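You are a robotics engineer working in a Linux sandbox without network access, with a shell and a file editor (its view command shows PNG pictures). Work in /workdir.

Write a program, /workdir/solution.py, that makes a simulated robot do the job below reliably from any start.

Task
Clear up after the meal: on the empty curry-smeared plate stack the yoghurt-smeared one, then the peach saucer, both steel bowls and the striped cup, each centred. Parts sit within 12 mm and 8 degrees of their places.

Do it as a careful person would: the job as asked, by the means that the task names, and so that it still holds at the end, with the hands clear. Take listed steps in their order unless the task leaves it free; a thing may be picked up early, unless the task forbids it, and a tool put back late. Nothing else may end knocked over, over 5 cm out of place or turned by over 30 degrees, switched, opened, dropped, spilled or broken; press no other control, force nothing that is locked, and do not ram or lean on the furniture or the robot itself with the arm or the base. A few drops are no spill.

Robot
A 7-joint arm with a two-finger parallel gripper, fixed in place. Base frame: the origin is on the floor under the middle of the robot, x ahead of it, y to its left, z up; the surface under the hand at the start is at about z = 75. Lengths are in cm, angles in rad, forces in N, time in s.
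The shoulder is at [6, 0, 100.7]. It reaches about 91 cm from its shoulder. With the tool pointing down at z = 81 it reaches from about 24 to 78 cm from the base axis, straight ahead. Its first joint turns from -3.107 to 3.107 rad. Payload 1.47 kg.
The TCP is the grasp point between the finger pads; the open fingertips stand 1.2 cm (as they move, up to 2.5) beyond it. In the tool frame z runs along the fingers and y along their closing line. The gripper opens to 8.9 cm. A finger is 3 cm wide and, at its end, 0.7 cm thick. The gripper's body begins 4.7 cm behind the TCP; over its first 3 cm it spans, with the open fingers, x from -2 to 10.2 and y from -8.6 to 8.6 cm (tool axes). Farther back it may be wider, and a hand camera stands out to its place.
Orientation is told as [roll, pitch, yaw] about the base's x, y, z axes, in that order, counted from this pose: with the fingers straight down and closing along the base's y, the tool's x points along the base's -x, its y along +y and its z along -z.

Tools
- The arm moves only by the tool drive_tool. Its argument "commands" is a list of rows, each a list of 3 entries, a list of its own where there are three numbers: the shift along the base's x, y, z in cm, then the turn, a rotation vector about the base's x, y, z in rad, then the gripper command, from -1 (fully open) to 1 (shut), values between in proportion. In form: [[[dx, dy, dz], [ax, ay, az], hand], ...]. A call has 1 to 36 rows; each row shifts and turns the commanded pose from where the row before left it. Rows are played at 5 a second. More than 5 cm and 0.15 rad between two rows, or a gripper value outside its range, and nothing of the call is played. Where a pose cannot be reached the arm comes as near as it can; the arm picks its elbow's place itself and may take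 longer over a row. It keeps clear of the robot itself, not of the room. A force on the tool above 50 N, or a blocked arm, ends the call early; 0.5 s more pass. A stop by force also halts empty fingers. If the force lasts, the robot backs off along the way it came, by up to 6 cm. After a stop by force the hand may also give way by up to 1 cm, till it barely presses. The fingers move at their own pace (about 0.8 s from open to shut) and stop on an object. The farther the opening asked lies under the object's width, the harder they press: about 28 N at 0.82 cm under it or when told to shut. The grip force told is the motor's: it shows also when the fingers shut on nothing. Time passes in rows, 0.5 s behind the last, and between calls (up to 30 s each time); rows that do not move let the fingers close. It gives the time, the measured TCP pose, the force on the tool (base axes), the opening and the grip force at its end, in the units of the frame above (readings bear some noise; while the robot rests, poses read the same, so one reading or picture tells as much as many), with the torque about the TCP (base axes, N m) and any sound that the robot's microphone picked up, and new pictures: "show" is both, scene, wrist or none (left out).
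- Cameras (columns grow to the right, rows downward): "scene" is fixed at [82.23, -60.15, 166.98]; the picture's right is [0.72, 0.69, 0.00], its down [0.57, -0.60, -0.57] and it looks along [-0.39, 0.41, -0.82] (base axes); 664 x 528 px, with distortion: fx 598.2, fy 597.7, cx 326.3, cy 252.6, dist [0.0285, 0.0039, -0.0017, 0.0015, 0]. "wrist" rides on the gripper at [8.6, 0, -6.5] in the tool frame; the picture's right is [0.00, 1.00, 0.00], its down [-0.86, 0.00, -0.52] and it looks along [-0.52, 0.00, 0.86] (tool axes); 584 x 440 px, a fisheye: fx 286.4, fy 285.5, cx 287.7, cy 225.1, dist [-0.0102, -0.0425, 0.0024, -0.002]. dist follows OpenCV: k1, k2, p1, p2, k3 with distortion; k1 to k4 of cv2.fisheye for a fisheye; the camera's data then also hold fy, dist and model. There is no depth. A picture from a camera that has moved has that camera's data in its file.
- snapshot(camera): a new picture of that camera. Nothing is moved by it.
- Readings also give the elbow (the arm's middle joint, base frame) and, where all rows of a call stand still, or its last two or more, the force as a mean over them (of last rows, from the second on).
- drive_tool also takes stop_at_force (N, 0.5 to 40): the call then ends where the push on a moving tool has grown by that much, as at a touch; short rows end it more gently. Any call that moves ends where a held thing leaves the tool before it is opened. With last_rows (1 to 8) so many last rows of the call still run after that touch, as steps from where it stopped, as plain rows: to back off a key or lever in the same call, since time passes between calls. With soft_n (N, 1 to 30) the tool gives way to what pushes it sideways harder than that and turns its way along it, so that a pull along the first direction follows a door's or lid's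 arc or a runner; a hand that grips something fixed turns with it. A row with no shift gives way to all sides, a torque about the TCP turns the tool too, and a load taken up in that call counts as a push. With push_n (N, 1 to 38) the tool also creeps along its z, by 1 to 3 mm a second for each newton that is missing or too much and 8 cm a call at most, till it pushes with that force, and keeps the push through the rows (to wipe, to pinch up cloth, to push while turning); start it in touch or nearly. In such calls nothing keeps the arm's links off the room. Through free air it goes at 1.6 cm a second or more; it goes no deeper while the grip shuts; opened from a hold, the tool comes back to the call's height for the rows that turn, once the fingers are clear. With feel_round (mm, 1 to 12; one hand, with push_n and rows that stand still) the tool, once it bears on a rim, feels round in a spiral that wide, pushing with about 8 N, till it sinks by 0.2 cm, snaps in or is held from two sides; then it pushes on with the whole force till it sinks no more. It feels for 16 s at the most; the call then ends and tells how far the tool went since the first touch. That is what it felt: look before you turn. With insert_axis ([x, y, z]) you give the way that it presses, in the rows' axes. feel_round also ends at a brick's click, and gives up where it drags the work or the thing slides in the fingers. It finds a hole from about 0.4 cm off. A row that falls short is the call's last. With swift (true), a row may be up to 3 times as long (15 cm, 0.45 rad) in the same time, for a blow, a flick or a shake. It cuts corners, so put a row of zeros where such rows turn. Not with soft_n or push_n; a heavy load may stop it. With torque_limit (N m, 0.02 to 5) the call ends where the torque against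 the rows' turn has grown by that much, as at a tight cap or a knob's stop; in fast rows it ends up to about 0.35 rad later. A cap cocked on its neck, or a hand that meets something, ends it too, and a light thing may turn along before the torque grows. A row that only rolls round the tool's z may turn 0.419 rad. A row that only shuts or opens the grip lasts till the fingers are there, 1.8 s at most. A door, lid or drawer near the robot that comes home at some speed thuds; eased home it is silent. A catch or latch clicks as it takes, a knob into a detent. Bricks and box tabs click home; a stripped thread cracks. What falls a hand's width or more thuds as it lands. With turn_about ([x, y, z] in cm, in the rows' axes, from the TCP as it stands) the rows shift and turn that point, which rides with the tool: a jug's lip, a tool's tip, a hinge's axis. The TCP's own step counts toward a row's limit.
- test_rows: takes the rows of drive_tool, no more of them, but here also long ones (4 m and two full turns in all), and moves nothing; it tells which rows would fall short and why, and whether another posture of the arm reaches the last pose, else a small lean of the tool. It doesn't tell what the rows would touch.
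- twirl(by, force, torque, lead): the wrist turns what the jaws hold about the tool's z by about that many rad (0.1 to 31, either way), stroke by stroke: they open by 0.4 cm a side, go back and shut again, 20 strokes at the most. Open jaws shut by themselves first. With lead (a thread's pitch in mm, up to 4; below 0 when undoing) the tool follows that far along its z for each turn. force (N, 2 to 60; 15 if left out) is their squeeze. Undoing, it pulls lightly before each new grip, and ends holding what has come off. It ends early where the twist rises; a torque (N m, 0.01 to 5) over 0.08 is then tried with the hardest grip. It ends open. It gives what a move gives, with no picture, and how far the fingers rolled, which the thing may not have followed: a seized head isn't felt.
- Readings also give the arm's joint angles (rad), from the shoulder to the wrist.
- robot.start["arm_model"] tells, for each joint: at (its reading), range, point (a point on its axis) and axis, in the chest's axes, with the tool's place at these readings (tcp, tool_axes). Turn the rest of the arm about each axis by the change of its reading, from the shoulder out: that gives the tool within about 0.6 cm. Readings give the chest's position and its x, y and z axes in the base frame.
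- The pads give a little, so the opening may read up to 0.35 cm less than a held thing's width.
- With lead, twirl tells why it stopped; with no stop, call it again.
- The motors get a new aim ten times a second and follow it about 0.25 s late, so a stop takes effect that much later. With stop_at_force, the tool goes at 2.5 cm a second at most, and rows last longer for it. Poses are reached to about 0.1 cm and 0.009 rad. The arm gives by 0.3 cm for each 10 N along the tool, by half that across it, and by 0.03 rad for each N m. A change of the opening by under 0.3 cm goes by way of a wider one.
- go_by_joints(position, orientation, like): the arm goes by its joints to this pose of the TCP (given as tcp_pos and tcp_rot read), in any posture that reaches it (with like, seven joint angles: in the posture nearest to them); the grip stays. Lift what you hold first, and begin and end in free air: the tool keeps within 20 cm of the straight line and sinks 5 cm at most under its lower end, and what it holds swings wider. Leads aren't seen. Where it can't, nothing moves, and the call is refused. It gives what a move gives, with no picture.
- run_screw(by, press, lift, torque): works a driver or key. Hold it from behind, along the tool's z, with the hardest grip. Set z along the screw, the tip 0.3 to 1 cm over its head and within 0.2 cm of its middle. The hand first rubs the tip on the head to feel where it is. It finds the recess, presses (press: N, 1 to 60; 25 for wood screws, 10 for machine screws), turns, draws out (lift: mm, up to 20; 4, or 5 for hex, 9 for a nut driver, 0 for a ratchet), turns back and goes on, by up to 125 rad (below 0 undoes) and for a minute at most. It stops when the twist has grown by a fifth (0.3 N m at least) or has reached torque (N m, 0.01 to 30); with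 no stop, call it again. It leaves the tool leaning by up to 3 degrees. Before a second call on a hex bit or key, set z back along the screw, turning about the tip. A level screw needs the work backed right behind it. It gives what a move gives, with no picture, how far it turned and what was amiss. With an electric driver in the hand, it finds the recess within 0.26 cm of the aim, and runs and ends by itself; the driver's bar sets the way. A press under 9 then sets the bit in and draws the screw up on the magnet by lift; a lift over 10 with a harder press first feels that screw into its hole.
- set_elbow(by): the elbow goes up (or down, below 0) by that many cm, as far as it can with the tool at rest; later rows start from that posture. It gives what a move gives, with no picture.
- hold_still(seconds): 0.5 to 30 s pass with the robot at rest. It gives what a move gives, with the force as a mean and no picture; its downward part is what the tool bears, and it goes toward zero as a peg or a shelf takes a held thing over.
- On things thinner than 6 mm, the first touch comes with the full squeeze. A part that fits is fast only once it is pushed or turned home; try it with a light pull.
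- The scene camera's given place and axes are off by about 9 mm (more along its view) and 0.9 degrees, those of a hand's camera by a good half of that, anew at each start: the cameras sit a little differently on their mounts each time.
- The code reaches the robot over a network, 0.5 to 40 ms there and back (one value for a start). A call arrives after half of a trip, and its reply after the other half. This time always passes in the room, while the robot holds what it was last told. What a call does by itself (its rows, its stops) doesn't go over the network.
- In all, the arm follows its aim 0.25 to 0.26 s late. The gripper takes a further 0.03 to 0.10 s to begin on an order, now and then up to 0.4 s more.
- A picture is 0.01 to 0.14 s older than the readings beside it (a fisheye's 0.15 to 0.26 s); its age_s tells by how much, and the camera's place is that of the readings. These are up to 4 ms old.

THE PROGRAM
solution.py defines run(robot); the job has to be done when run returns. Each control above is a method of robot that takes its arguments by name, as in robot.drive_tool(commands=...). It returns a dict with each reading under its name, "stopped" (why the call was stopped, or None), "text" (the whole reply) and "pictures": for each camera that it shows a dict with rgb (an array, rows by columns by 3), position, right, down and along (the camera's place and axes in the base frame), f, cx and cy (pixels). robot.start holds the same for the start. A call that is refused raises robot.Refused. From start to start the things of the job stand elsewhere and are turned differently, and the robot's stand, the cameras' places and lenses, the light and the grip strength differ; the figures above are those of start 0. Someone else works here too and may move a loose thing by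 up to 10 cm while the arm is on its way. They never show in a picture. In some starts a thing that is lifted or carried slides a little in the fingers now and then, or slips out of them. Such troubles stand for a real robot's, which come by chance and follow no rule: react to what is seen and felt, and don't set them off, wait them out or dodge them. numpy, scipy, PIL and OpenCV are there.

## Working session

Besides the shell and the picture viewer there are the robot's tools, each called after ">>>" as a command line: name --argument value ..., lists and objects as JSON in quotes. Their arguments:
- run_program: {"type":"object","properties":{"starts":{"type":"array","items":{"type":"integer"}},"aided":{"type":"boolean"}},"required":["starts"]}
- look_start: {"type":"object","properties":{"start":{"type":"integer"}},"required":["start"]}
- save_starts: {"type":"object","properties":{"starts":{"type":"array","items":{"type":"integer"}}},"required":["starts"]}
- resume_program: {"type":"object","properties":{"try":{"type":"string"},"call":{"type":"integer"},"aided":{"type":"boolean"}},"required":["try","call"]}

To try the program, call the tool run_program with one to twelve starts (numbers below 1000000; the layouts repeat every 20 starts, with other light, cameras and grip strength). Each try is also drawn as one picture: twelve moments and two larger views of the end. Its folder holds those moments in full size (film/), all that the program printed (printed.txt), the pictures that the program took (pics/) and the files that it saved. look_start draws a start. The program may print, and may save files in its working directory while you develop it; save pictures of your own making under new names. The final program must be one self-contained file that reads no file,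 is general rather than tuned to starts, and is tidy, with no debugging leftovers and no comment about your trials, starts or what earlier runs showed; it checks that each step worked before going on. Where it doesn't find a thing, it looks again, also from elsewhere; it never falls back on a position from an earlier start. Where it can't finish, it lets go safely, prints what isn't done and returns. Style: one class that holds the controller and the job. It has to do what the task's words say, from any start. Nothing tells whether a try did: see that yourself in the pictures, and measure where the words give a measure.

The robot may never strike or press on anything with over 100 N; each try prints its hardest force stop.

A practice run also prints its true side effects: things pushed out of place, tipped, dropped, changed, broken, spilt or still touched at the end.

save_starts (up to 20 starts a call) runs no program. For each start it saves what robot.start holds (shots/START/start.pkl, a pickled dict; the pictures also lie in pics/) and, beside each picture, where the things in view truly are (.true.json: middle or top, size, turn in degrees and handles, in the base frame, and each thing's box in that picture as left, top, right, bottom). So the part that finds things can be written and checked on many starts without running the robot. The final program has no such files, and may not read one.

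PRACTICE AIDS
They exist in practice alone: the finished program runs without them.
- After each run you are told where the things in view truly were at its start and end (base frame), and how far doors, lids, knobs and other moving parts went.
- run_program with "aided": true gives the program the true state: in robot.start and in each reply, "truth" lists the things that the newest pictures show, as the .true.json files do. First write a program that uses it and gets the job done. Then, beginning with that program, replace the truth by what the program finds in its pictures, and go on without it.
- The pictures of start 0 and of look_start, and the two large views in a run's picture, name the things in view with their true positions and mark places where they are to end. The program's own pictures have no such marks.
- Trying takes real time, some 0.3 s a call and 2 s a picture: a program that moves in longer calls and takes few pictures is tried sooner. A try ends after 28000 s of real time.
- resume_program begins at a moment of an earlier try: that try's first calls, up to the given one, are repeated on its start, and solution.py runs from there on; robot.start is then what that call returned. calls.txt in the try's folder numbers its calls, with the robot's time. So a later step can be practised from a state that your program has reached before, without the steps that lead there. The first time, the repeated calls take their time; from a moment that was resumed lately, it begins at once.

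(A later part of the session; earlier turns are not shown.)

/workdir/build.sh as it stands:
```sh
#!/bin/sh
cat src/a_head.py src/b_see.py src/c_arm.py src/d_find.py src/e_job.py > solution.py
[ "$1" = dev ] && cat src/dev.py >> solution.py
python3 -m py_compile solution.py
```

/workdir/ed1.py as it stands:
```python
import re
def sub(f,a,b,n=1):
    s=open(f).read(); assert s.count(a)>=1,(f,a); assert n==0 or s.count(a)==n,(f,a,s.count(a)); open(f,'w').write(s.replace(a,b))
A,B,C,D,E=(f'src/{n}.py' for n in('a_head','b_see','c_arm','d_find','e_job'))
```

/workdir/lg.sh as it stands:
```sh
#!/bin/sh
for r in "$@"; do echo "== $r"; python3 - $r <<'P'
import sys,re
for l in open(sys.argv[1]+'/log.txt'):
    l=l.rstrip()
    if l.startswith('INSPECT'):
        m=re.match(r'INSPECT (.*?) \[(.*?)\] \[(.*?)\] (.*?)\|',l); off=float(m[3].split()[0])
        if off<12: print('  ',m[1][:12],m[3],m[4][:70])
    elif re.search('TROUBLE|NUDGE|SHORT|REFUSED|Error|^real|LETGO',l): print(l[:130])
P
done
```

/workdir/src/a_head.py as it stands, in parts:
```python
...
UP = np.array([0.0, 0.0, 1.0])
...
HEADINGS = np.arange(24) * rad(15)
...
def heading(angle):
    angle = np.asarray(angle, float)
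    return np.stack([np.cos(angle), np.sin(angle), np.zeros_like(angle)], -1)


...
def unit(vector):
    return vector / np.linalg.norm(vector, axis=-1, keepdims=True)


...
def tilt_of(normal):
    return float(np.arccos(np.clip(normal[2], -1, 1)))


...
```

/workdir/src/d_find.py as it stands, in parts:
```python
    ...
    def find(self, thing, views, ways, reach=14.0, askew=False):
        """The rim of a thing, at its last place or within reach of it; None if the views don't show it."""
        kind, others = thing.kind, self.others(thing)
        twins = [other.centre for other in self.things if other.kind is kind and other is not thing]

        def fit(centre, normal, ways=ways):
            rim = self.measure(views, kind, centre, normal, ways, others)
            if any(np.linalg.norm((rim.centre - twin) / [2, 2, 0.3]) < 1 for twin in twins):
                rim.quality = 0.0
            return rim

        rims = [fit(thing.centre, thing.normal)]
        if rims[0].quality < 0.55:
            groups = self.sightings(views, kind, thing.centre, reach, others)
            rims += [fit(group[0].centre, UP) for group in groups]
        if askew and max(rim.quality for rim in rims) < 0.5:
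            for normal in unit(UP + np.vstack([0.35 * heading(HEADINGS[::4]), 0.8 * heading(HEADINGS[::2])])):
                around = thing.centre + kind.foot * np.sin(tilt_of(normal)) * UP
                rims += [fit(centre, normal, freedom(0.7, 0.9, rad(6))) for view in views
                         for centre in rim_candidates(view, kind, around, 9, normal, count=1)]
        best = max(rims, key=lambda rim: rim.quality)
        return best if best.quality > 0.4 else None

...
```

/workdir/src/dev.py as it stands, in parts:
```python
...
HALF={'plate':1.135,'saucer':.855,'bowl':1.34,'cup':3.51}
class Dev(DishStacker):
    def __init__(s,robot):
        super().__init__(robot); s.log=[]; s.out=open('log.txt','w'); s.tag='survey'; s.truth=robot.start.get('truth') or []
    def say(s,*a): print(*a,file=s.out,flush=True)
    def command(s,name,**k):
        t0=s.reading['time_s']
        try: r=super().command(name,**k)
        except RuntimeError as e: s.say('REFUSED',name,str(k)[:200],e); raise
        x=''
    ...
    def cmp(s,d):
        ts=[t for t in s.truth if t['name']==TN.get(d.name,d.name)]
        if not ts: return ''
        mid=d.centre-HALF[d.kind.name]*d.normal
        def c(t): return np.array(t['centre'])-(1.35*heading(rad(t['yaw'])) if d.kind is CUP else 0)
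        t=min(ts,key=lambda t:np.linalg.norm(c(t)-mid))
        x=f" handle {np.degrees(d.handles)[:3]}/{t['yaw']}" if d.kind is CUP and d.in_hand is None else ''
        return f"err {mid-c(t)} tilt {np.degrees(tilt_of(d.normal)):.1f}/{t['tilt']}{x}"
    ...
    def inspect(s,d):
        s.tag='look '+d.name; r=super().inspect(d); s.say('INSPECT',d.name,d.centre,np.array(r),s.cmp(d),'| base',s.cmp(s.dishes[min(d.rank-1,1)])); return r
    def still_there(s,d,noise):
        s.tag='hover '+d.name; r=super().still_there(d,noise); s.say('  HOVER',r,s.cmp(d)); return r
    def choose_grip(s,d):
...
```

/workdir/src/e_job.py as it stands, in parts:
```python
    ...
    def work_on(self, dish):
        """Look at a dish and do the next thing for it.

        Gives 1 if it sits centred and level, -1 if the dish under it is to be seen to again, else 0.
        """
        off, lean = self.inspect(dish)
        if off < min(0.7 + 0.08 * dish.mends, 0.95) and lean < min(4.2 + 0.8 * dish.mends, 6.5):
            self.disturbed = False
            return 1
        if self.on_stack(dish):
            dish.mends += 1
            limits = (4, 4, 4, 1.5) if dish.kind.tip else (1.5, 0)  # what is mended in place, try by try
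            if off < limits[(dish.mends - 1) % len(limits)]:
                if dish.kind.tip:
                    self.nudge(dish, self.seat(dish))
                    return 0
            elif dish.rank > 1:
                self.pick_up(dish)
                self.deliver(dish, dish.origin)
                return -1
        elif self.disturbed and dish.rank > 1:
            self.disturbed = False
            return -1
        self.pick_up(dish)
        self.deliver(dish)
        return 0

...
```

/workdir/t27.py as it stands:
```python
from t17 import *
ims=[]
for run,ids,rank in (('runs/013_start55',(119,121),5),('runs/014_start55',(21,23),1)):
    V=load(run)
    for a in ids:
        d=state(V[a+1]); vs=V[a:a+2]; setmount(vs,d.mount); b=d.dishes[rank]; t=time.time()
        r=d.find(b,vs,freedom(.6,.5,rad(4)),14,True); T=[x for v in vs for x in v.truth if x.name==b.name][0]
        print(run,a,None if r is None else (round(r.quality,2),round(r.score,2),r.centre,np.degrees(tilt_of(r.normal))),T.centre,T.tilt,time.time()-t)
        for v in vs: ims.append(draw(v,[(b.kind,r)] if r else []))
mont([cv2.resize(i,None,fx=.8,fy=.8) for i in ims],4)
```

View /workdir/v/s.png

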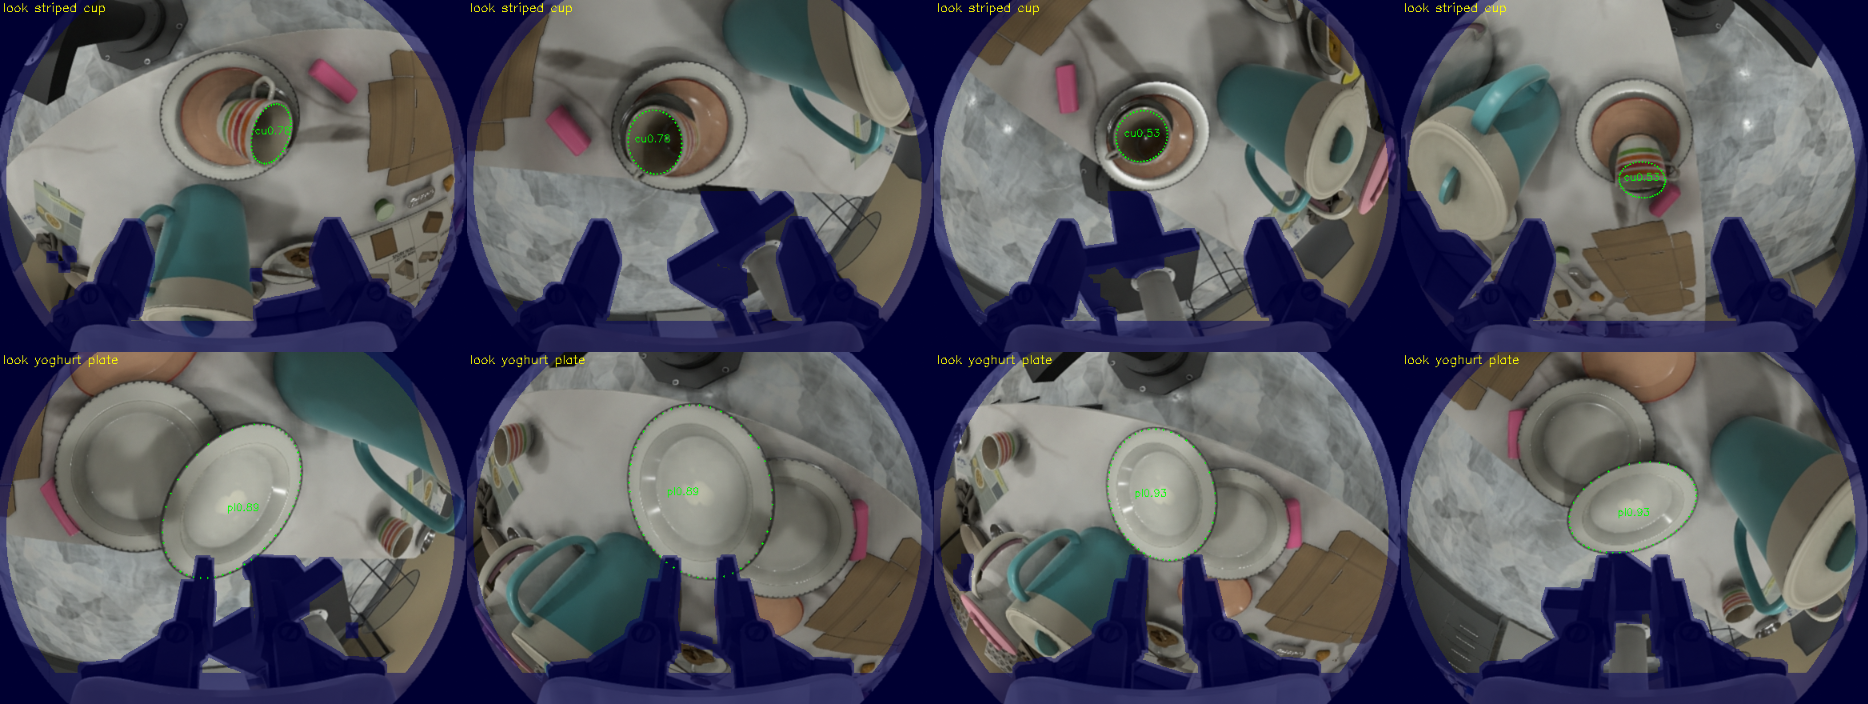

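```bash
cd /workdir; cat > e10.py <<'E'
from ed1 import *
sub(D,"max(rim.quality for rim in rims) < 0.5:\n            for normal in unit(UP + np.vstack([0.35 * heading(HEADINGS[::4]), 0.8 * heading(HEADINGS[::2])])):","max(rim.quality for rim in rims) < 0.58:\n            for normal in unit(UP + np.r_[0.35 * heading(HEADINGS[::4]), 0.8 * heading(HEADINGS[::2])]):")
sub(D,"best = max(rims, key=lambda rim: rim.quality)\n        return best if","best = max(rims, key=lambda rim: rim.quality - 0.2 * tilt_of(rim.normal))\n        return best if")
sub(E,"(4, 4, 4, 1.5) if","(6, 6, 6, 1.5) if")
s=open('src/dev.py').read()
s=s.replace("s.cmp(s.dishes[min(d.rank-1,1)])); return r","""s.cmp(s.dishes[min(d.rank-1,1)]))
        if d.rank in FAKE and r[0]<1 and not hasattr(d,'faked'): d.faked=1; s.say('TROUBLE (pretended misfit)'); return 7,0
        return r""").replace("class Dev(","FAKE=(2,3,5)\nclass Dev(")
open('src/dev.py','w').write(s)
E
python3 e10.py; sh build.sh dev; python3 t27.py | cut -c1-170
```

```text
runs/013_start55 119 (np.float32(0.77), np.float32(0.78), array([51.46,  2.04, 84.23]), np.float64(41.02781864725822)) [49.71  0.7  85.11] 42 1.8247368335723877
runs/013_start55 121 (np.float32(0.58), np.float32(0.6), array([51.15,  1.76, 83.74]), np.float64(13.75082187188973)) [49.71  0.7  85.11] 42 1.8387374877929688
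runs/014_start55 21 (np.float32(0.89), np.float32(0.89), array([45.97, -1.91, 79.43]), np.float64(23.923147075299312)) [46.2  -1.6  79.44] 23 2.022383213043213
runs/014_start55 23 (np.float32(0.92), np.float32(0.93), array([45.84, -2.02, 79.15]), np.float64(23.307067816833033)) [46.2  -1.6  79.44] 23 2.0339250564575195
```

>>> run_program --starts '[55,23,56]' --aided true

```text
start 55: the program ran to its end; ended at 633 s after 380 calls; force stops 0; side effects: none; picture: runs/015_start55/film.png
truly, at the start (base frame, cm): curry plate middle [48.0, -0.9, 76.4], turned -95.0 degrees; yoghurt plate middle [34.8, -14.2, 76.4], turned -60.0 degrees; peach saucer middle [67.8, -2.5, 76.1], turned -129.0 degrees; steel bowl middle [3.0, -44.1, 76.5], turned -132.0 degrees; steel bowl middle [37.2, -47.5, 76.5], turned -132.0 degrees; striped cup middle [22.2, -25.1, 78.4], turned -132.0 degrees; jug lid middle [55.2, -20.1, 97.0], turned -17.0 degrees; water jug middle [52.7, -19.4, 85.9], turned -17.0 degrees; jug lid middle [48.2, -36.8, 99.7], turned -43.0 degrees; water jug middle [46.5, -35.3, 86.9], turned -43.0 degrees; holder cap middle [54.5, 11.4, 76.4], turned -94.0 degrees; toothpick holder middle [57.8, 11.4, 76.4], turned -91.0 degrees; pizza box inner wall middle [71.1, 11.0, 75.1], turned to -0.0 degrees (shut 90.0, open 0.0); chicken scrap middle [77.7, -18.5, 76.5], turned -162.0 degrees; chicken scrap middle [77.3, -21.9, 76.7], turned -115.0 degrees; chicken bone middle [78.2, -20.1, 76.6], turned 173.0 degrees
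truly, at the end (base frame, cm): curry plate middle [48.1, -1.0, 76.4], turned -95.0 degrees; yoghurt plate middle [47.9, -1.1, 77.1], turned -62.0 degrees; peach saucer middle [48.1, -0.6, 77.3], turned -128.0 degrees; steel bowl middle [47.9, -0.4, 78.9], turned -88.0 degrees; steel bowl middle [47.8, -0.4, 78.2], turned 92.0 degrees; striped cup middle [47.9, 0.2, 81.2], turned 100.0 degrees; jug lid middle [55.2, -20.1, 97.0], turned -17.0 degrees; water jug middle [52.7, -19.4, 85.9], turned -17.0 degrees; holder cap middle [54.5, 11.4, 76.4], turned -94.0 degrees; toothpick holder middle [57.8, 11.4, 76.4], turned -91.0 degrees; pizza box inner wall middle [71.1, 11.0, 75.1], turned to -0.0 degrees (shut 90.0, open 0.0); pizza box wall top middle [73.2, 13.1, 75.1], turned to -0.0 degrees (shut 90.0, open 0.0); pizza box left front ear middle [67.0, 23.6, 75.1], turned to -0.0 degrees (shut 90.0, open 0.0); jug lid middle [48.2, -36.8, 99.7], turned -43.0 degrees; pizza box front wall middle [75.3, 15.2, 75.1], turned to -0.0 degrees (shut 90.0, open 0.0); water jug middle [46.5, -35.3, 86.9], turned -43.0 degrees
truly, parts that move: pizza box inner wall turns from 90 (shut) to 0 (open) degrees: -0 at the start, -0 to -0 on the way, -0 at the end; pizza box left front ear turns from 90 (shut) to 0 (open) degrees: -0 at the start, -0 to -0 on the way, -0 at the end; pizza box wall top turns from 90 (shut) to 0 (open) degrees: -0 at the start, -0 to -0 on the way, -0 at the end; pizza box front wall turns from 90 (shut) to 0 (open) degrees: -0 at the start, -0 to -0 on the way, -0 at the end; pizza box right front ear turns from 90 (shut) to 0 (open) degrees: -0 at the start, -0 to -0 on the way, -0 at the end; pizza box left side turns from 90 (shut) to 0 (open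) degrees: 0 at the start, 0 to 0 on the way, 0 at the end; pizza box right side turns from 90 (shut) to 0 (open) degrees: 0 at the start, 0 to 0 on the way, 0 at the end
peach saucer: the hand met something on its way to the peach saucer
first steel bowl: the first steel bowl has been moved
All dishes are stacked on the curry plate.

start 23: the program ran to its end; ended at 564 s after 338 calls; force stops 0; side effects: none; picture: runs/015_start23/film.png
truly, at the start (base frame, cm): curry plate middle [29.6, 33.3, 76.4], turned -50.0 degrees; yoghurt plate middle [29.6, 14.5, 76.4], turned -15.0 degrees; peach saucer middle [41.8, 45.9, 76.1], turned -81.0 degrees; steel bowl middle [28.3, -28.7, 76.5], turned -86.0 degrees; steel bowl middle [58.4, -8.4, 76.5], turned -84.0 degrees; striped cup middle [28.4, -2.4, 78.4], turned -80.0 degrees; holder cap middle [25.5, 46.6, 76.4], turned -49.0 degrees; toothpick holder middle [27.9, 48.9, 76.4], turned -46.0 degrees; jug lid middle [48.2, 24.8, 97.0], turned 28.0 degrees; water jug middle [46.0, 23.6, 85.9], turned 28.0 degrees; pizza box left front ear middle [25.7, 64.1, 75.1], turned to -0.0 degrees (shut 90.0, open 0.0); pizza box inner wall middle [37.5, 58.1, 75.1], turned to -0.0 degrees (shut 90.0, open 0.0); pizza box wall top middle [37.5, 61.0, 75.1], turned to -0.0 degrees (shut 90.0, open 0.0); pizza box front wall middle [37.5, 64.0, 75.1], turned to -0.0 degrees (shut 90.0, open 0.0)
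truly, at the end (base frame, cm): curry plate middle [29.7, 33.2, 76.4], turned -50.0 degrees; yoghurt plate middle [29.6, 33.0, 77.1], turned -13.0 degrees; peach saucer middle [29.5, 32.9, 77.3], turned -76.0 degrees; steel bowl middle [29.4, 32.9, 78.9], turned -32.0 degrees; steel bowl middle [29.4, 32.8, 78.2], turned 148.0 degrees; striped cup middle [29.7, 31.4, 81.2], turned -92.0 degrees; jug lid middle [48.2, 24.8, 97.0], turned 28.0 degrees; holder cap middle [25.5, 46.6, 76.4], turned -49.0 degrees; toothpick holder middle [27.9, 48.9, 76.4], turned -46.0 degrees; water jug middle [46.0, 23.6, 85.9], turned 28.0 degrees; pizza box inner wall middle [37.5, 58.1, 75.1], turned to -0.0 degrees (shut 90.0, open 0.0); pizza box wall top middle [37.5, 61.0, 75.1], turned to -0.0 degrees (shut 90.0, open 0.0); pizza box left front ear middle [25.7, 64.1, 75.1], turned to -0.0 degrees (shut 90.0, open 0.0); pizza box front wall middle [37.5, 64.0, 75.1], turned to -0.0 degrees (shut 90.0, open 0.0); jug lid middle [55.1, 8.0, 99.7], turned 2.0 degrees; water jug middle [52.9, 7.9, 86.9], turned 2.0 degrees
truly, parts that move: pizza box left front ear turns from 90 (shut) to 0 (open) degrees: -0 at the start, -0 to -0 on the way, -0 at the end; pizza box inner wall turns from 90 (shut) to 0 (open) degrees: -0 at the start, -0 to -0 on the way, -0 at the end; pizza box wall top turns from 90 (shut) to 0 (open) degrees: -0 at the start, -0 to -0 on the way, -0 at the end; pizza box front wall turns from 90 (shut) to 0 (open) degrees: -0 at the start, -0 to -0 on the way, -0 at the end; pizza box right front ear turns from 90 (shut) to 0 (open) degrees: -0 at the start, -0 to -0 on the way, -0 at the end; pizza box left side turns from 90 (shut) to 0 (open) degrees: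 0 at the start, 0 to 0 on the way, 0 at the end; pizza box right side turns from 90 (shut) to 0 (open) degrees: 0 at the start, 0 to 0 on the way, 0 at the end
yoghurt plate: the yoghurt plate has slid in the fingers
peach saucer: the hand met something on its way to the peach saucer
first steel bowl: the first steel bowl has been moved
All dishes are stacked on the curry plate.

start 56: the program ran to its end; ended at 548 s after 325 calls; force stops 0; side effects: none; picture: runs/015_start56/film.png
truly, at the start (base frame, cm): curry plate middle [43.3, -29.6, 76.4], turned -140.0 degrees; yoghurt plate middle [24.5, -29.6, 76.4], turned -105.0 degrees; peach saucer middle [55.6, -44.4, 76.1], turned 179.0 degrees; steel bowl middle [-17.6, -28.1, 76.5], turned 174.0 degrees; steel bowl middle [0.2, -56.7, 76.5], turned 179.0 degrees; striped cup middle [7.6, -28.4, 78.4], turned -170.0 degrees; jug lid middle [18.0, -55.1, 99.7], turned -88.0 degrees; water jug middle [17.9, -52.9, 86.9], turned -88.0 degrees; jug lid middle [34.7, -48.3, 97.0], turned -62.0 degrees; newspaper sheet middle [-6.1, -40.3, 75.1], its own corners [[6.8, -40.1, 75.1], [-3.8, -27.6, 75.2], [-19.1, -40.5, 75.0], [-8.4, -53.0, 75.3]], 100% lying open; paper scrap middle [0.2, -32.5, 75.1], its own corners [[3.6, -32.8, 75.0], [-0.6, -29.2, 75.0], [-3.1, -32.3, 75.0], [1.1, -35.8, 75.0]], 100% lying open; water jug middle [33.6, -46.0, 85.9], turned -62.0 degrees; bread cloth middle [-20.6, -50.9, 76.1], its own corners [[-13.7, -52.6, 75.2], [-14.8, -43.7, 75.6], [-28.1, -53.5, 70.5], [-13.9, -56.4, 75.8]], 31% lying open; plastic wrapper middle [-20.0, -38.6, 75.2], its own corners [[-13.1, -35.5, 75.5], [-27.0, -35.7, 75.2], [-26.9, -41.6, 75.0], [-13.0, -41.4, 75.2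]], 100% lying open; bread bowl middle [-16.5, -67.0, 77.3], turned 180.0 degrees
truly, at the end (base frame, cm): curry plate middle [43.2, -29.8, 76.4], turned -140.0 degrees; yoghurt plate middle [43.1, -29.9, 77.1], turned -104.0 degrees; peach saucer middle [43.4, -29.6, 77.3], turned 177.0 degrees; steel bowl middle [42.9, -30.1, 79.0], turned -141.0 degrees; steel bowl middle [42.8, -30.1, 78.2], turned 46.0 degrees; striped cup middle [43.9, -29.1, 81.2], turned 44.0 degrees; jug lid middle [34.7, -48.3, 97.0], turned -62.0 degrees; water jug middle [33.6, -46.0, 85.9], turned -62.0 degrees; holder cap middle [56.6, -25.5, 76.4], turned -139.0 degrees; toothpick holder middle [58.9, -27.9, 76.4], turned -136.0 degrees; jug lid middle [18.0, -55.1, 99.7], turned -88.0 degrees; water jug middle [17.9, -52.9, 86.9], turned -88.0 degrees; pizza box inner wall middle [68.1, -37.5, 75.1], turned to -0.0 degrees (shut 90.0, open 0.0); pizza box wall top middle [71.0, -37.5, 75.1], turned to -0.0 degrees (shut 90.0, open 0.0); chicken scrap middle [51.8, -63.0, 76.5], turned 153.0 degrees; pizza box left front ear middle [74.1, -25.7, 75.1], turned to -0.0 degrees (shut 90.0, open 0.0)
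truly, parts that move: pizza box left front ear turns from 90 (shut) to 0 (open) degrees: -0 at the start, -0 to -0 on the way, -0 at the end; pizza box inner wall turns from 90 (shut) to 0 (open) degrees: -0 at the start, -0 to -0 on the way, -0 at the end; pizza box wall top turns from 90 (shut) to 0 (open) degrees: -0 at the start, -0 to -0 on the way, -0 at the end; pizza box front wall turns from 90 (shut) to 0 (open) degrees: -0 at the start, -0 to -0 on the way, -0 at the end; pizza box right front ear turns from 90 (shut) to 0 (open) degrees: -0 at the start, -0 to -0 on the way, -0 at the end; pizza box left side turns from 90 (shut) to 0 (open) degrees: 0 at the start, 0 to 0 on the way, 0 at the end
peach saucer: the hand met something on its way to the peach saucer
first steel bowl: the hand met something on its way to the first steel bowl
All dishes are stacked on the curry plate.
```

```bash
cd /workdir; sh lg.sh runs/015_start55 runs/015_start23 runs/015_start56; for s in 55 23 56; do grep -n -B5 "TROUBLE.*met something" runs/015_start$s/log.txt | grep -E "stopped|TROUBLE" | cut -c1-140; grep GRIP runs/015_start$s/log.txt | tr '\n' ';'; echo; done
```

```text
== runs/015_start55
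  LETGO [ 0.03 -0.39  1.23]
   yoghurt plat 0.15 1.23 err [0.07 0.   0.03] tilt 1.2/2 
  LETGO [ 0.04 -0.29  0.72]
   peach saucer 0.35 1.18 err [-0.01 -0.06  0.04] tilt 1.2/1 
TROUBLE (pretended misfit)
TROUBLE peach saucer: the hand met something on its way to the peach saucer
   peach saucer 0.65 2.42 err [-0.02 -0.07  0.17] tilt 2.4/3 
  LETGO [-0.01 -0.04  0.42]
   first steel  0.77 3.09 err [ 0.02 -0.01  0.22] tilt 3.1/3 
TROUBLE (pretended misfit)
TROUBLE first steel bowl: the first steel bowl has been moved
   first steel  1.06 3.97 err [ 0.15 -0.13  0.07] tilt 4.0/2 
NUDGE first steel bowl [0.22 0.63]
   first steel  0.59 1.   err [ 0.05 -0.04  0.12] tilt 1.0/2 
  LETGO [-0.09 -0.02  1.35]
   second steel 0.54 4.63 err [-0.04 -0.01 -0.06] tilt 4.6/7 
NUDGE second steel bowl [ 0.4  -0.03]
   second steel 0.86 7.47 err [-0.09 -0.12  0.14] tilt 7.5/5 
NUDGE second steel bowl [-0.41  0.32]
   second steel 0.65 1.93 err [ 0.07 -0.05  0.04] tilt 1.9/1 
  LETGO [ 0.06  0.03 -0.02]
   striped cup 0.68 0.97 err [ 0.17 -0.09 -0.06] tilt 1.0/1 handle [-84.]/-83.0 
TROUBLE (pretended misfit)
  LETGO [-24.89 -23.36  -2.94]
   second steel 0.74 1.67 err [ 0.12 -0.07  0.12] tilt 1.7/1 
  LETGO [-0.04 -0.02 -0.21]
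   striped cup 0.79 2.29 err [ 0.05  0.06 -0.05] tilt 2.3/1 handle [69.08]/67.0 
  LETGO [-24.84 -23.49  -3.  ]
   second steel 0.65 1.64 err [ 0.18 -0.08  0.13] tilt 1.6/1 
  LETGO [ 0.03  0.09 -0.17]
   striped cup 0.68 0.19 err [0.16 0.12 0.14] tilt 0.2/1 handle [96.15]/100.0 
TROUBLE All dishes are stacked on the curry plate.
real 995.6666927337646 MB 417
== runs/015_start23
TROUBLE yoghurt plate: the yoghurt plate has slid in the fingers
  LETGO [  0.18 -19.07  -0.24]
  LETGO [ 0.24 -0.28  1.82]
   yoghurt plat 0.14 1.1  err [ 0.12 -0.03  0.03] tilt 1.1/0 
  LETGO [ 0.17 -0.13  0.76]
   peach saucer 0.31 1.16 err [ 0.16 -0.05  0.36] tilt 1.2/1 
TROUBLE (pretended misfit)
TROUBLE peach saucer: the hand met something on its way to the peach saucer
   peach saucer 0.16 2.96 err [0.16 0.03 0.05] tilt 3.0/3 
  LETGO [ 0.02 -0.03  0.45]
   first steel  0.25 3.11 err [ 0.2  -0.01  0.13] tilt 3.1/2 
TROUBLE (pretended misfit)
TROUBLE first steel bowl: the first steel bowl has been moved
   first steel  0.59 3.24 err [ 0.16 -0.06 -0.02] tilt 3.2/2 
  LETGO [-0.02 -0.03  1.32]
   second steel 0.73 1.5  err [ 0.18 -0.08  0.1 ] tilt 1.5/1 
NUDGE second steel bowl [-0.06  0.54]
   second steel 0.47 3.68 err [ 0.05 -0.12  0.2 ] tilt 3.7/1 
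  LETGO [ 0.04 -0.02 -0.26]
   striped cup 0.78 3.85 err [ 0.2  -0.1  -0.25] tilt 3.8/1 handle [83.95 89.95]/85.0 
TROUBLE (pretended misfit)
  LETGO [ -1.24 -34.12  -2.97]
   second steel 0.6  2.88 err [ 0.1  -0.08  0.13] tilt 2.9/1 
  LETGO [-0.03  0.13 -0.22]
   striped cup 0.58 3.02 err [ 0.11 -0.28 -0.09] tilt 3.0/2 handle [-90.2]/-92.0 
TROUBLE All dishes are stacked on the curry plate.
real 1397.5717265605927 MB 382
== runs/015_start56
  LETGO [-0.37 -0.43  1.73]
   yoghurt plat 0.14 0.63 err [0.05 0.03 0.02] tilt 0.6/1 
  LETGO [0.05 0.   0.88]
   peach saucer 0.45 0.51 err [0.01 0.07 0.02] tilt 0.5/1 
TROUBLE (pretended misfit)
TROUBLE peach saucer: the hand met something on its way to the peach saucer
   peach saucer 0.61 3.17 err [-0.    0.13  0.02] tilt 3.2/2 
  LETGO [ 0.01 -0.26  0.44]
   first steel  0.78 2.86 err [0.   0.1  0.06] tilt 2.9/2 
TROUBLE (pretended misfit)
TROUBLE first steel bowl: the hand met something on its way to the first steel bowl
   first steel  0.78 4.23 err [0.08 0.17 0.04] tilt 4.2/2 
NUDGE first steel bowl [ 0.47 -0.22]
   first steel  0.8  4.33 err [0.12 0.04 0.21] tilt 4.3/2 
  LETGO [ 0.15 -0.1   1.08]
   second steel 0.28 4.87 err [-0.    0.06  0.09] tilt 4.9/2 
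NUDGE second steel bowl [0.09 0.08]
   second steel 0.26 8.82 err [-0.08  0.13  0.28] tilt 8.8/2 
NUDGE second steel bowl [ 0.06 -0.15]
   second steel  0.39 11.37 err [0.02 0.19 0.37] tilt 11.4/1 
NUDGE second steel bowl [ 0.04 -0.09]
   second steel 0.21 5.86 err [0.21 0.24 0.08] tilt 5.9/1 
  LETGO [ 0.2   0.1  -0.14]
   striped cup 0.43 2.72 err [-0.07  0.23 -0.13] tilt 2.7/2 handle [32.68]/25.0 
TROUBLE (pretended misfit)
  LETGO [-34.29   1.91  -2.94]
   second steel 0.41 4.79 err [-0.04  0.13 -0.03] tilt 4.8/2 
  LETGO [ 0.08  0.06 -0.16]
   striped cup 0.23 0.98 err [0.09 0.22 0.01] tilt 1.0/2 handle [41.74]/44.0 
TROUBLE All dishes are stacked on the curry plate.
real 879.0244746208191 MB 383
112-   . drive t 141.7 dt 1.5 [48.2   8.06 80.99] 1.95 [0.5, 0.4, -0.1] q [ 0.52  0.41 -0.    2.08 -0.73  1.22  0.99]  stopped in row 5: the
113:TROUBLE peach saucer: the hand met something on its way to the peach saucer
  GRIP 105 1 cost 18 ;  GRIP 90 -1 cost 0 ;  GRIP 90 -1 cost 1 ;  GRIP 180 1 cost 0 ;  GRIP 0 1 cost 19 ;  GRIP 0 1 cost 0 ;  GRIP 120 1 cost 56 [231.];  GRIP 0 0 cost 1 [-84.];  GRIP 180 -1 cost 41 [264.];  GRIP 345 0 cost 1 [69.08];  GRIP 120 1 cost 54 [51.];
155-   . drive t 199.9 dt 1.7 [34.16 40.54 80.85] 2.01 [0.7, -0.6, 0.2] q [ 1.    1.   -0.01  1.03 -0.05  1.9   1.52]  stopped in row 5: the
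156:TROUBLE peach saucer: the hand met something on its way to the peach saucer
  GRIP 135 1 cost 27 ;  GRIP 135 1 cost 23 ;  GRIP 135 -1 cost 51 ;  GRIP 60 -1 cost 9 ;  GRIP 225 1 cost 23 ;  GRIP 45 1 cost 4 ;  GRIP 45 1 cost 0 ;  GRIP 210 -1 cost 67 [279. 285.];  GRIP 0 0 cost 0 [87.];  GRIP 285 -1 cost 52 [210.];
115-   . drive t 142.4 dt 1.4 [ 50.13 -22.95  81.05] 2.04 [0.2, -0.1, 0.0] q [-0.19  0.62 -0.01  1.74 -0.65  1.33  0.92]  stopped in row 4: 
116:TROUBLE peach saucer: the hand met something on its way to the peach saucer
176-   . drive t 238.1 dt 2.2 [ 44.31 -24.66  80.48] 2.0 [1.1, -0.7, 0.9] q [-0.55  0.26  0.2   2.3  -0.99  0.82  0.69]  stopped in row 7: t
177:TROUBLE first steel bowl: the hand met something on its way to the first steel bowl
  GRIP 60 1 cost 0 ;  GRIP 90 -1 cost 116 ;  GRIP 45 -1 cost 0 ;  GRIP 135 1 cost 20 ;  GRIP 75 -1 cost 20 ;  GRIP 330 1 cost 0 ;  GRIP 105 -1 cost 40 [198.];  GRIP 300 0 cost 0 [32.68];  GRIP 255 -1 cost 40 [342.];
```

```bash
cd /workdir && ls && cat build.sh && wc -l src/*.py && cat src/dev.py
```

```text
__pycache__
bak
bowls.pkl
build.sh
cal.pkl
dv.py
e1.py
e10.py
e2.py
e3.py
e4.py
e5.py
e6.py
e7.py
e8.py
e9.py
ed1.py
lg.sh
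lib.py
log.txt
mont.py
mont2.py
mounts.pkl
pics
rows.pkl
runs
shots
show.py
solution.py
src
src_old
start0
t1.py
t10.py
t11.py
t12.py
t13.py
t14.py
t15.py
t16.py
t17.py
t18.py
t19.py
t2.py
t20.py
t21.py
t22.py
t23.py
t24.py
t25.py
t26.py
t27.py
t3.py
t4.py
t5.py
t6.py
t7.py
t8.py
t9.py
tp.py
tq.py
v
#!/bin/sh
cat src/a_head.py src/b_see.py src/c_arm.py src/d_find.py src/e_job.py > solution.py
[ "$1" = dev ] && cat src/dev.py >> solution.py
python3 -m py_compile solution.py
  241 src/a_head.py
  195 src/b_see.py
  393 src/c_arm.py
  245 src/d_find.py
   70 src/dev.py
   96 src/dev_aided.py
  345 src/e_job.py
 1585 total


import pickle, time, traceback
np.set_printoptions(precision=2,suppress=True,linewidth=200)
TN={'first steel bowl':'steel bowl','second steel bowl':'steel bowl','bowl':'steel bowl','cup':'striped cup','saucer':'peach saucer'}
HALF={'plate':1.135,'saucer':.855,'bowl':1.34,'cup':3.51}
FAKE=(2,3,5)
class Dev(DishStacker):
    def __init__(s,robot):
        super().__init__(robot); s.log=[]; s.out=open('log.txt','w'); s.tag='survey'; s.truth=robot.start.get('truth') or []
    def say(s,*a): print(*a,file=s.out,flush=True)
    def command(s,name,**k):
        t0=s.reading['time_s']
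        try: r=super().command(name,**k)
        except RuntimeError as e: s.say('REFUSED',name,str(k)[:200],e); raise
        x=''
        if name=='go_by_joints': x=f"dq {abs(s.joints()-k['like']).max():.2f}"
        s.say('   .',name[:5],f"t {r['time_s']} dt {r['time_s']-t0:.1f}",s.pose()[0],r['finger_gap'],r['contact_force'],'q',s.joints(),x,(r['stopped'] or '')[:80],[v for k,v in r.items() if 'reach' in k] or '')
        return r
    def look(s):
        r=s.robot.snapshot(camera='wrist'); r['pose']=s.pose(); r['gap']=s.reading['finger_gap']; r['mount']=s.mount; r['white']=s.white
        r['belief']=[(t.name,t.kind.name,t.centre.copy(),t.normal.copy(),t.in_hand,t.handles) for t in s.things]
        s.log.append((s.tag,r)); s.truth=r.get('truth') or []
        v=make_view(r['pictures']['wrist']); v.eye,v.axes=mounted(v.given,s.mount); return v
    def cmp(s,d):
        ts=[t for t in s.truth if t['name']==TN.get(d.name,d.name)]
        if not ts: return ''
        mid=d.centre-HALF[d.kind.name]*d.normal
        def c(t): return np.array(t['centre'])-(1.35*heading(rad(t['yaw'])) if d.kind is CUP else 0)
        t=min(ts,key=lambda t:np.linalg.norm(c(t)-mid))
        x=f" handle {np.degrees(d.handles)[:3]}/{t['yaw']}" if d.kind is CUP and d.in_hand is None else ''
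        return f"err {mid-c(t)} tilt {np.degrees(tilt_of(d.normal)):.1f}/{t['tilt']}{x}"
    def find(s,t,views,ways,reach=14.,askew=False):
        r=super().find(t,views,ways,reach,askew)
        s.say('  find',len(s.log)-1,t.name,'NONE' if r is None else f'q{r.quality:.2f} s{r.score:.2f} seen{r.seen:.2f} d {r.centre-t.centre}'); return r
    def survey(s):
        super().survey(); s.say('mount',s.mount)
        for t in s.things: s.say('THING',t.name,t.centre,np.degrees(t.handles)[:4] if t.kind.handle else '')
    def inspect(s,d):
        s.tag='look '+d.name; r=super().inspect(d); s.say('INSPECT',d.name,d.centre,np.array(r),s.cmp(d),'| base',s.cmp(s.dishes[min(d.rank-1,1)]))
        if d.rank in FAKE and r[0]<1 and not hasattr(d,'faked'): d.faked=1; s.say('TROUBLE (pretended misfit)'); return 7,0
        return r
    def still_there(s,d,noise):
        s.tag='hover '+d.name; r=super().still_there(d,noise); s.say('  HOVER',r,s.cmp(d)); return r
    def choose_grip(s,d):
        r=super().choose_grip(d); s.say('  GRIP',round(np.degrees(r[1])),r[2],'cost',round(min(r[0],1e6)),np.degrees(d.handles)[:4] if d.kind.handle else ''); return r
    def deliver(s,d,spot=None):
        s.tag='hand '+d.name; return super().deliver(d,spot)
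    def level_grip(s,d,v):
        r=super().level_grip(d,v); s.say('  HAND',len(s.log)-1,d.in_hand[0]-d.gripped[0],round(np.degrees(np.arccos(min(1,d.in_hand[1]@d.gripped[1]))),1),s.cmp(d)); return r
    def let_go(s,d):
        p,R=s.pose(); s.say('  LETGO',p+R@d.in_hand[0]-d.kind.height*UP-s.seat(d)); super().let_go(d)
    def nudge(s,d,goal):
        s.say('NUDGE',d.name,(goal-d.centre)[:2]); super().nudge(d,goal)
    def clear_hand(s,d):
        s.tag='trouble'; s.look(); super().clear_hand(d)
    def first_short(s,p):
        r=super().first_short(p)
        if r is not None: s.say('SHORT',r,len(p),p[r][0])
        return r
def run(robot):
    global print
    import builtins
    d=Dev(robot); t=time.time()
    def print(*a,**k):
        builtins.print(*a,**k)
        if not k: builtins.print('TROUBLE',*a,file=d.out,flush=True)
    try: d.run()
    except Exception: d.say(traceback.format_exc()); print('CRASH')
    finally: d.say('real',time.time()-t,'MB',__import__('resource').getrusage(0).ru_maxrss//1024); pickle.dump(d.log,open('log.pkl','wb'))
```

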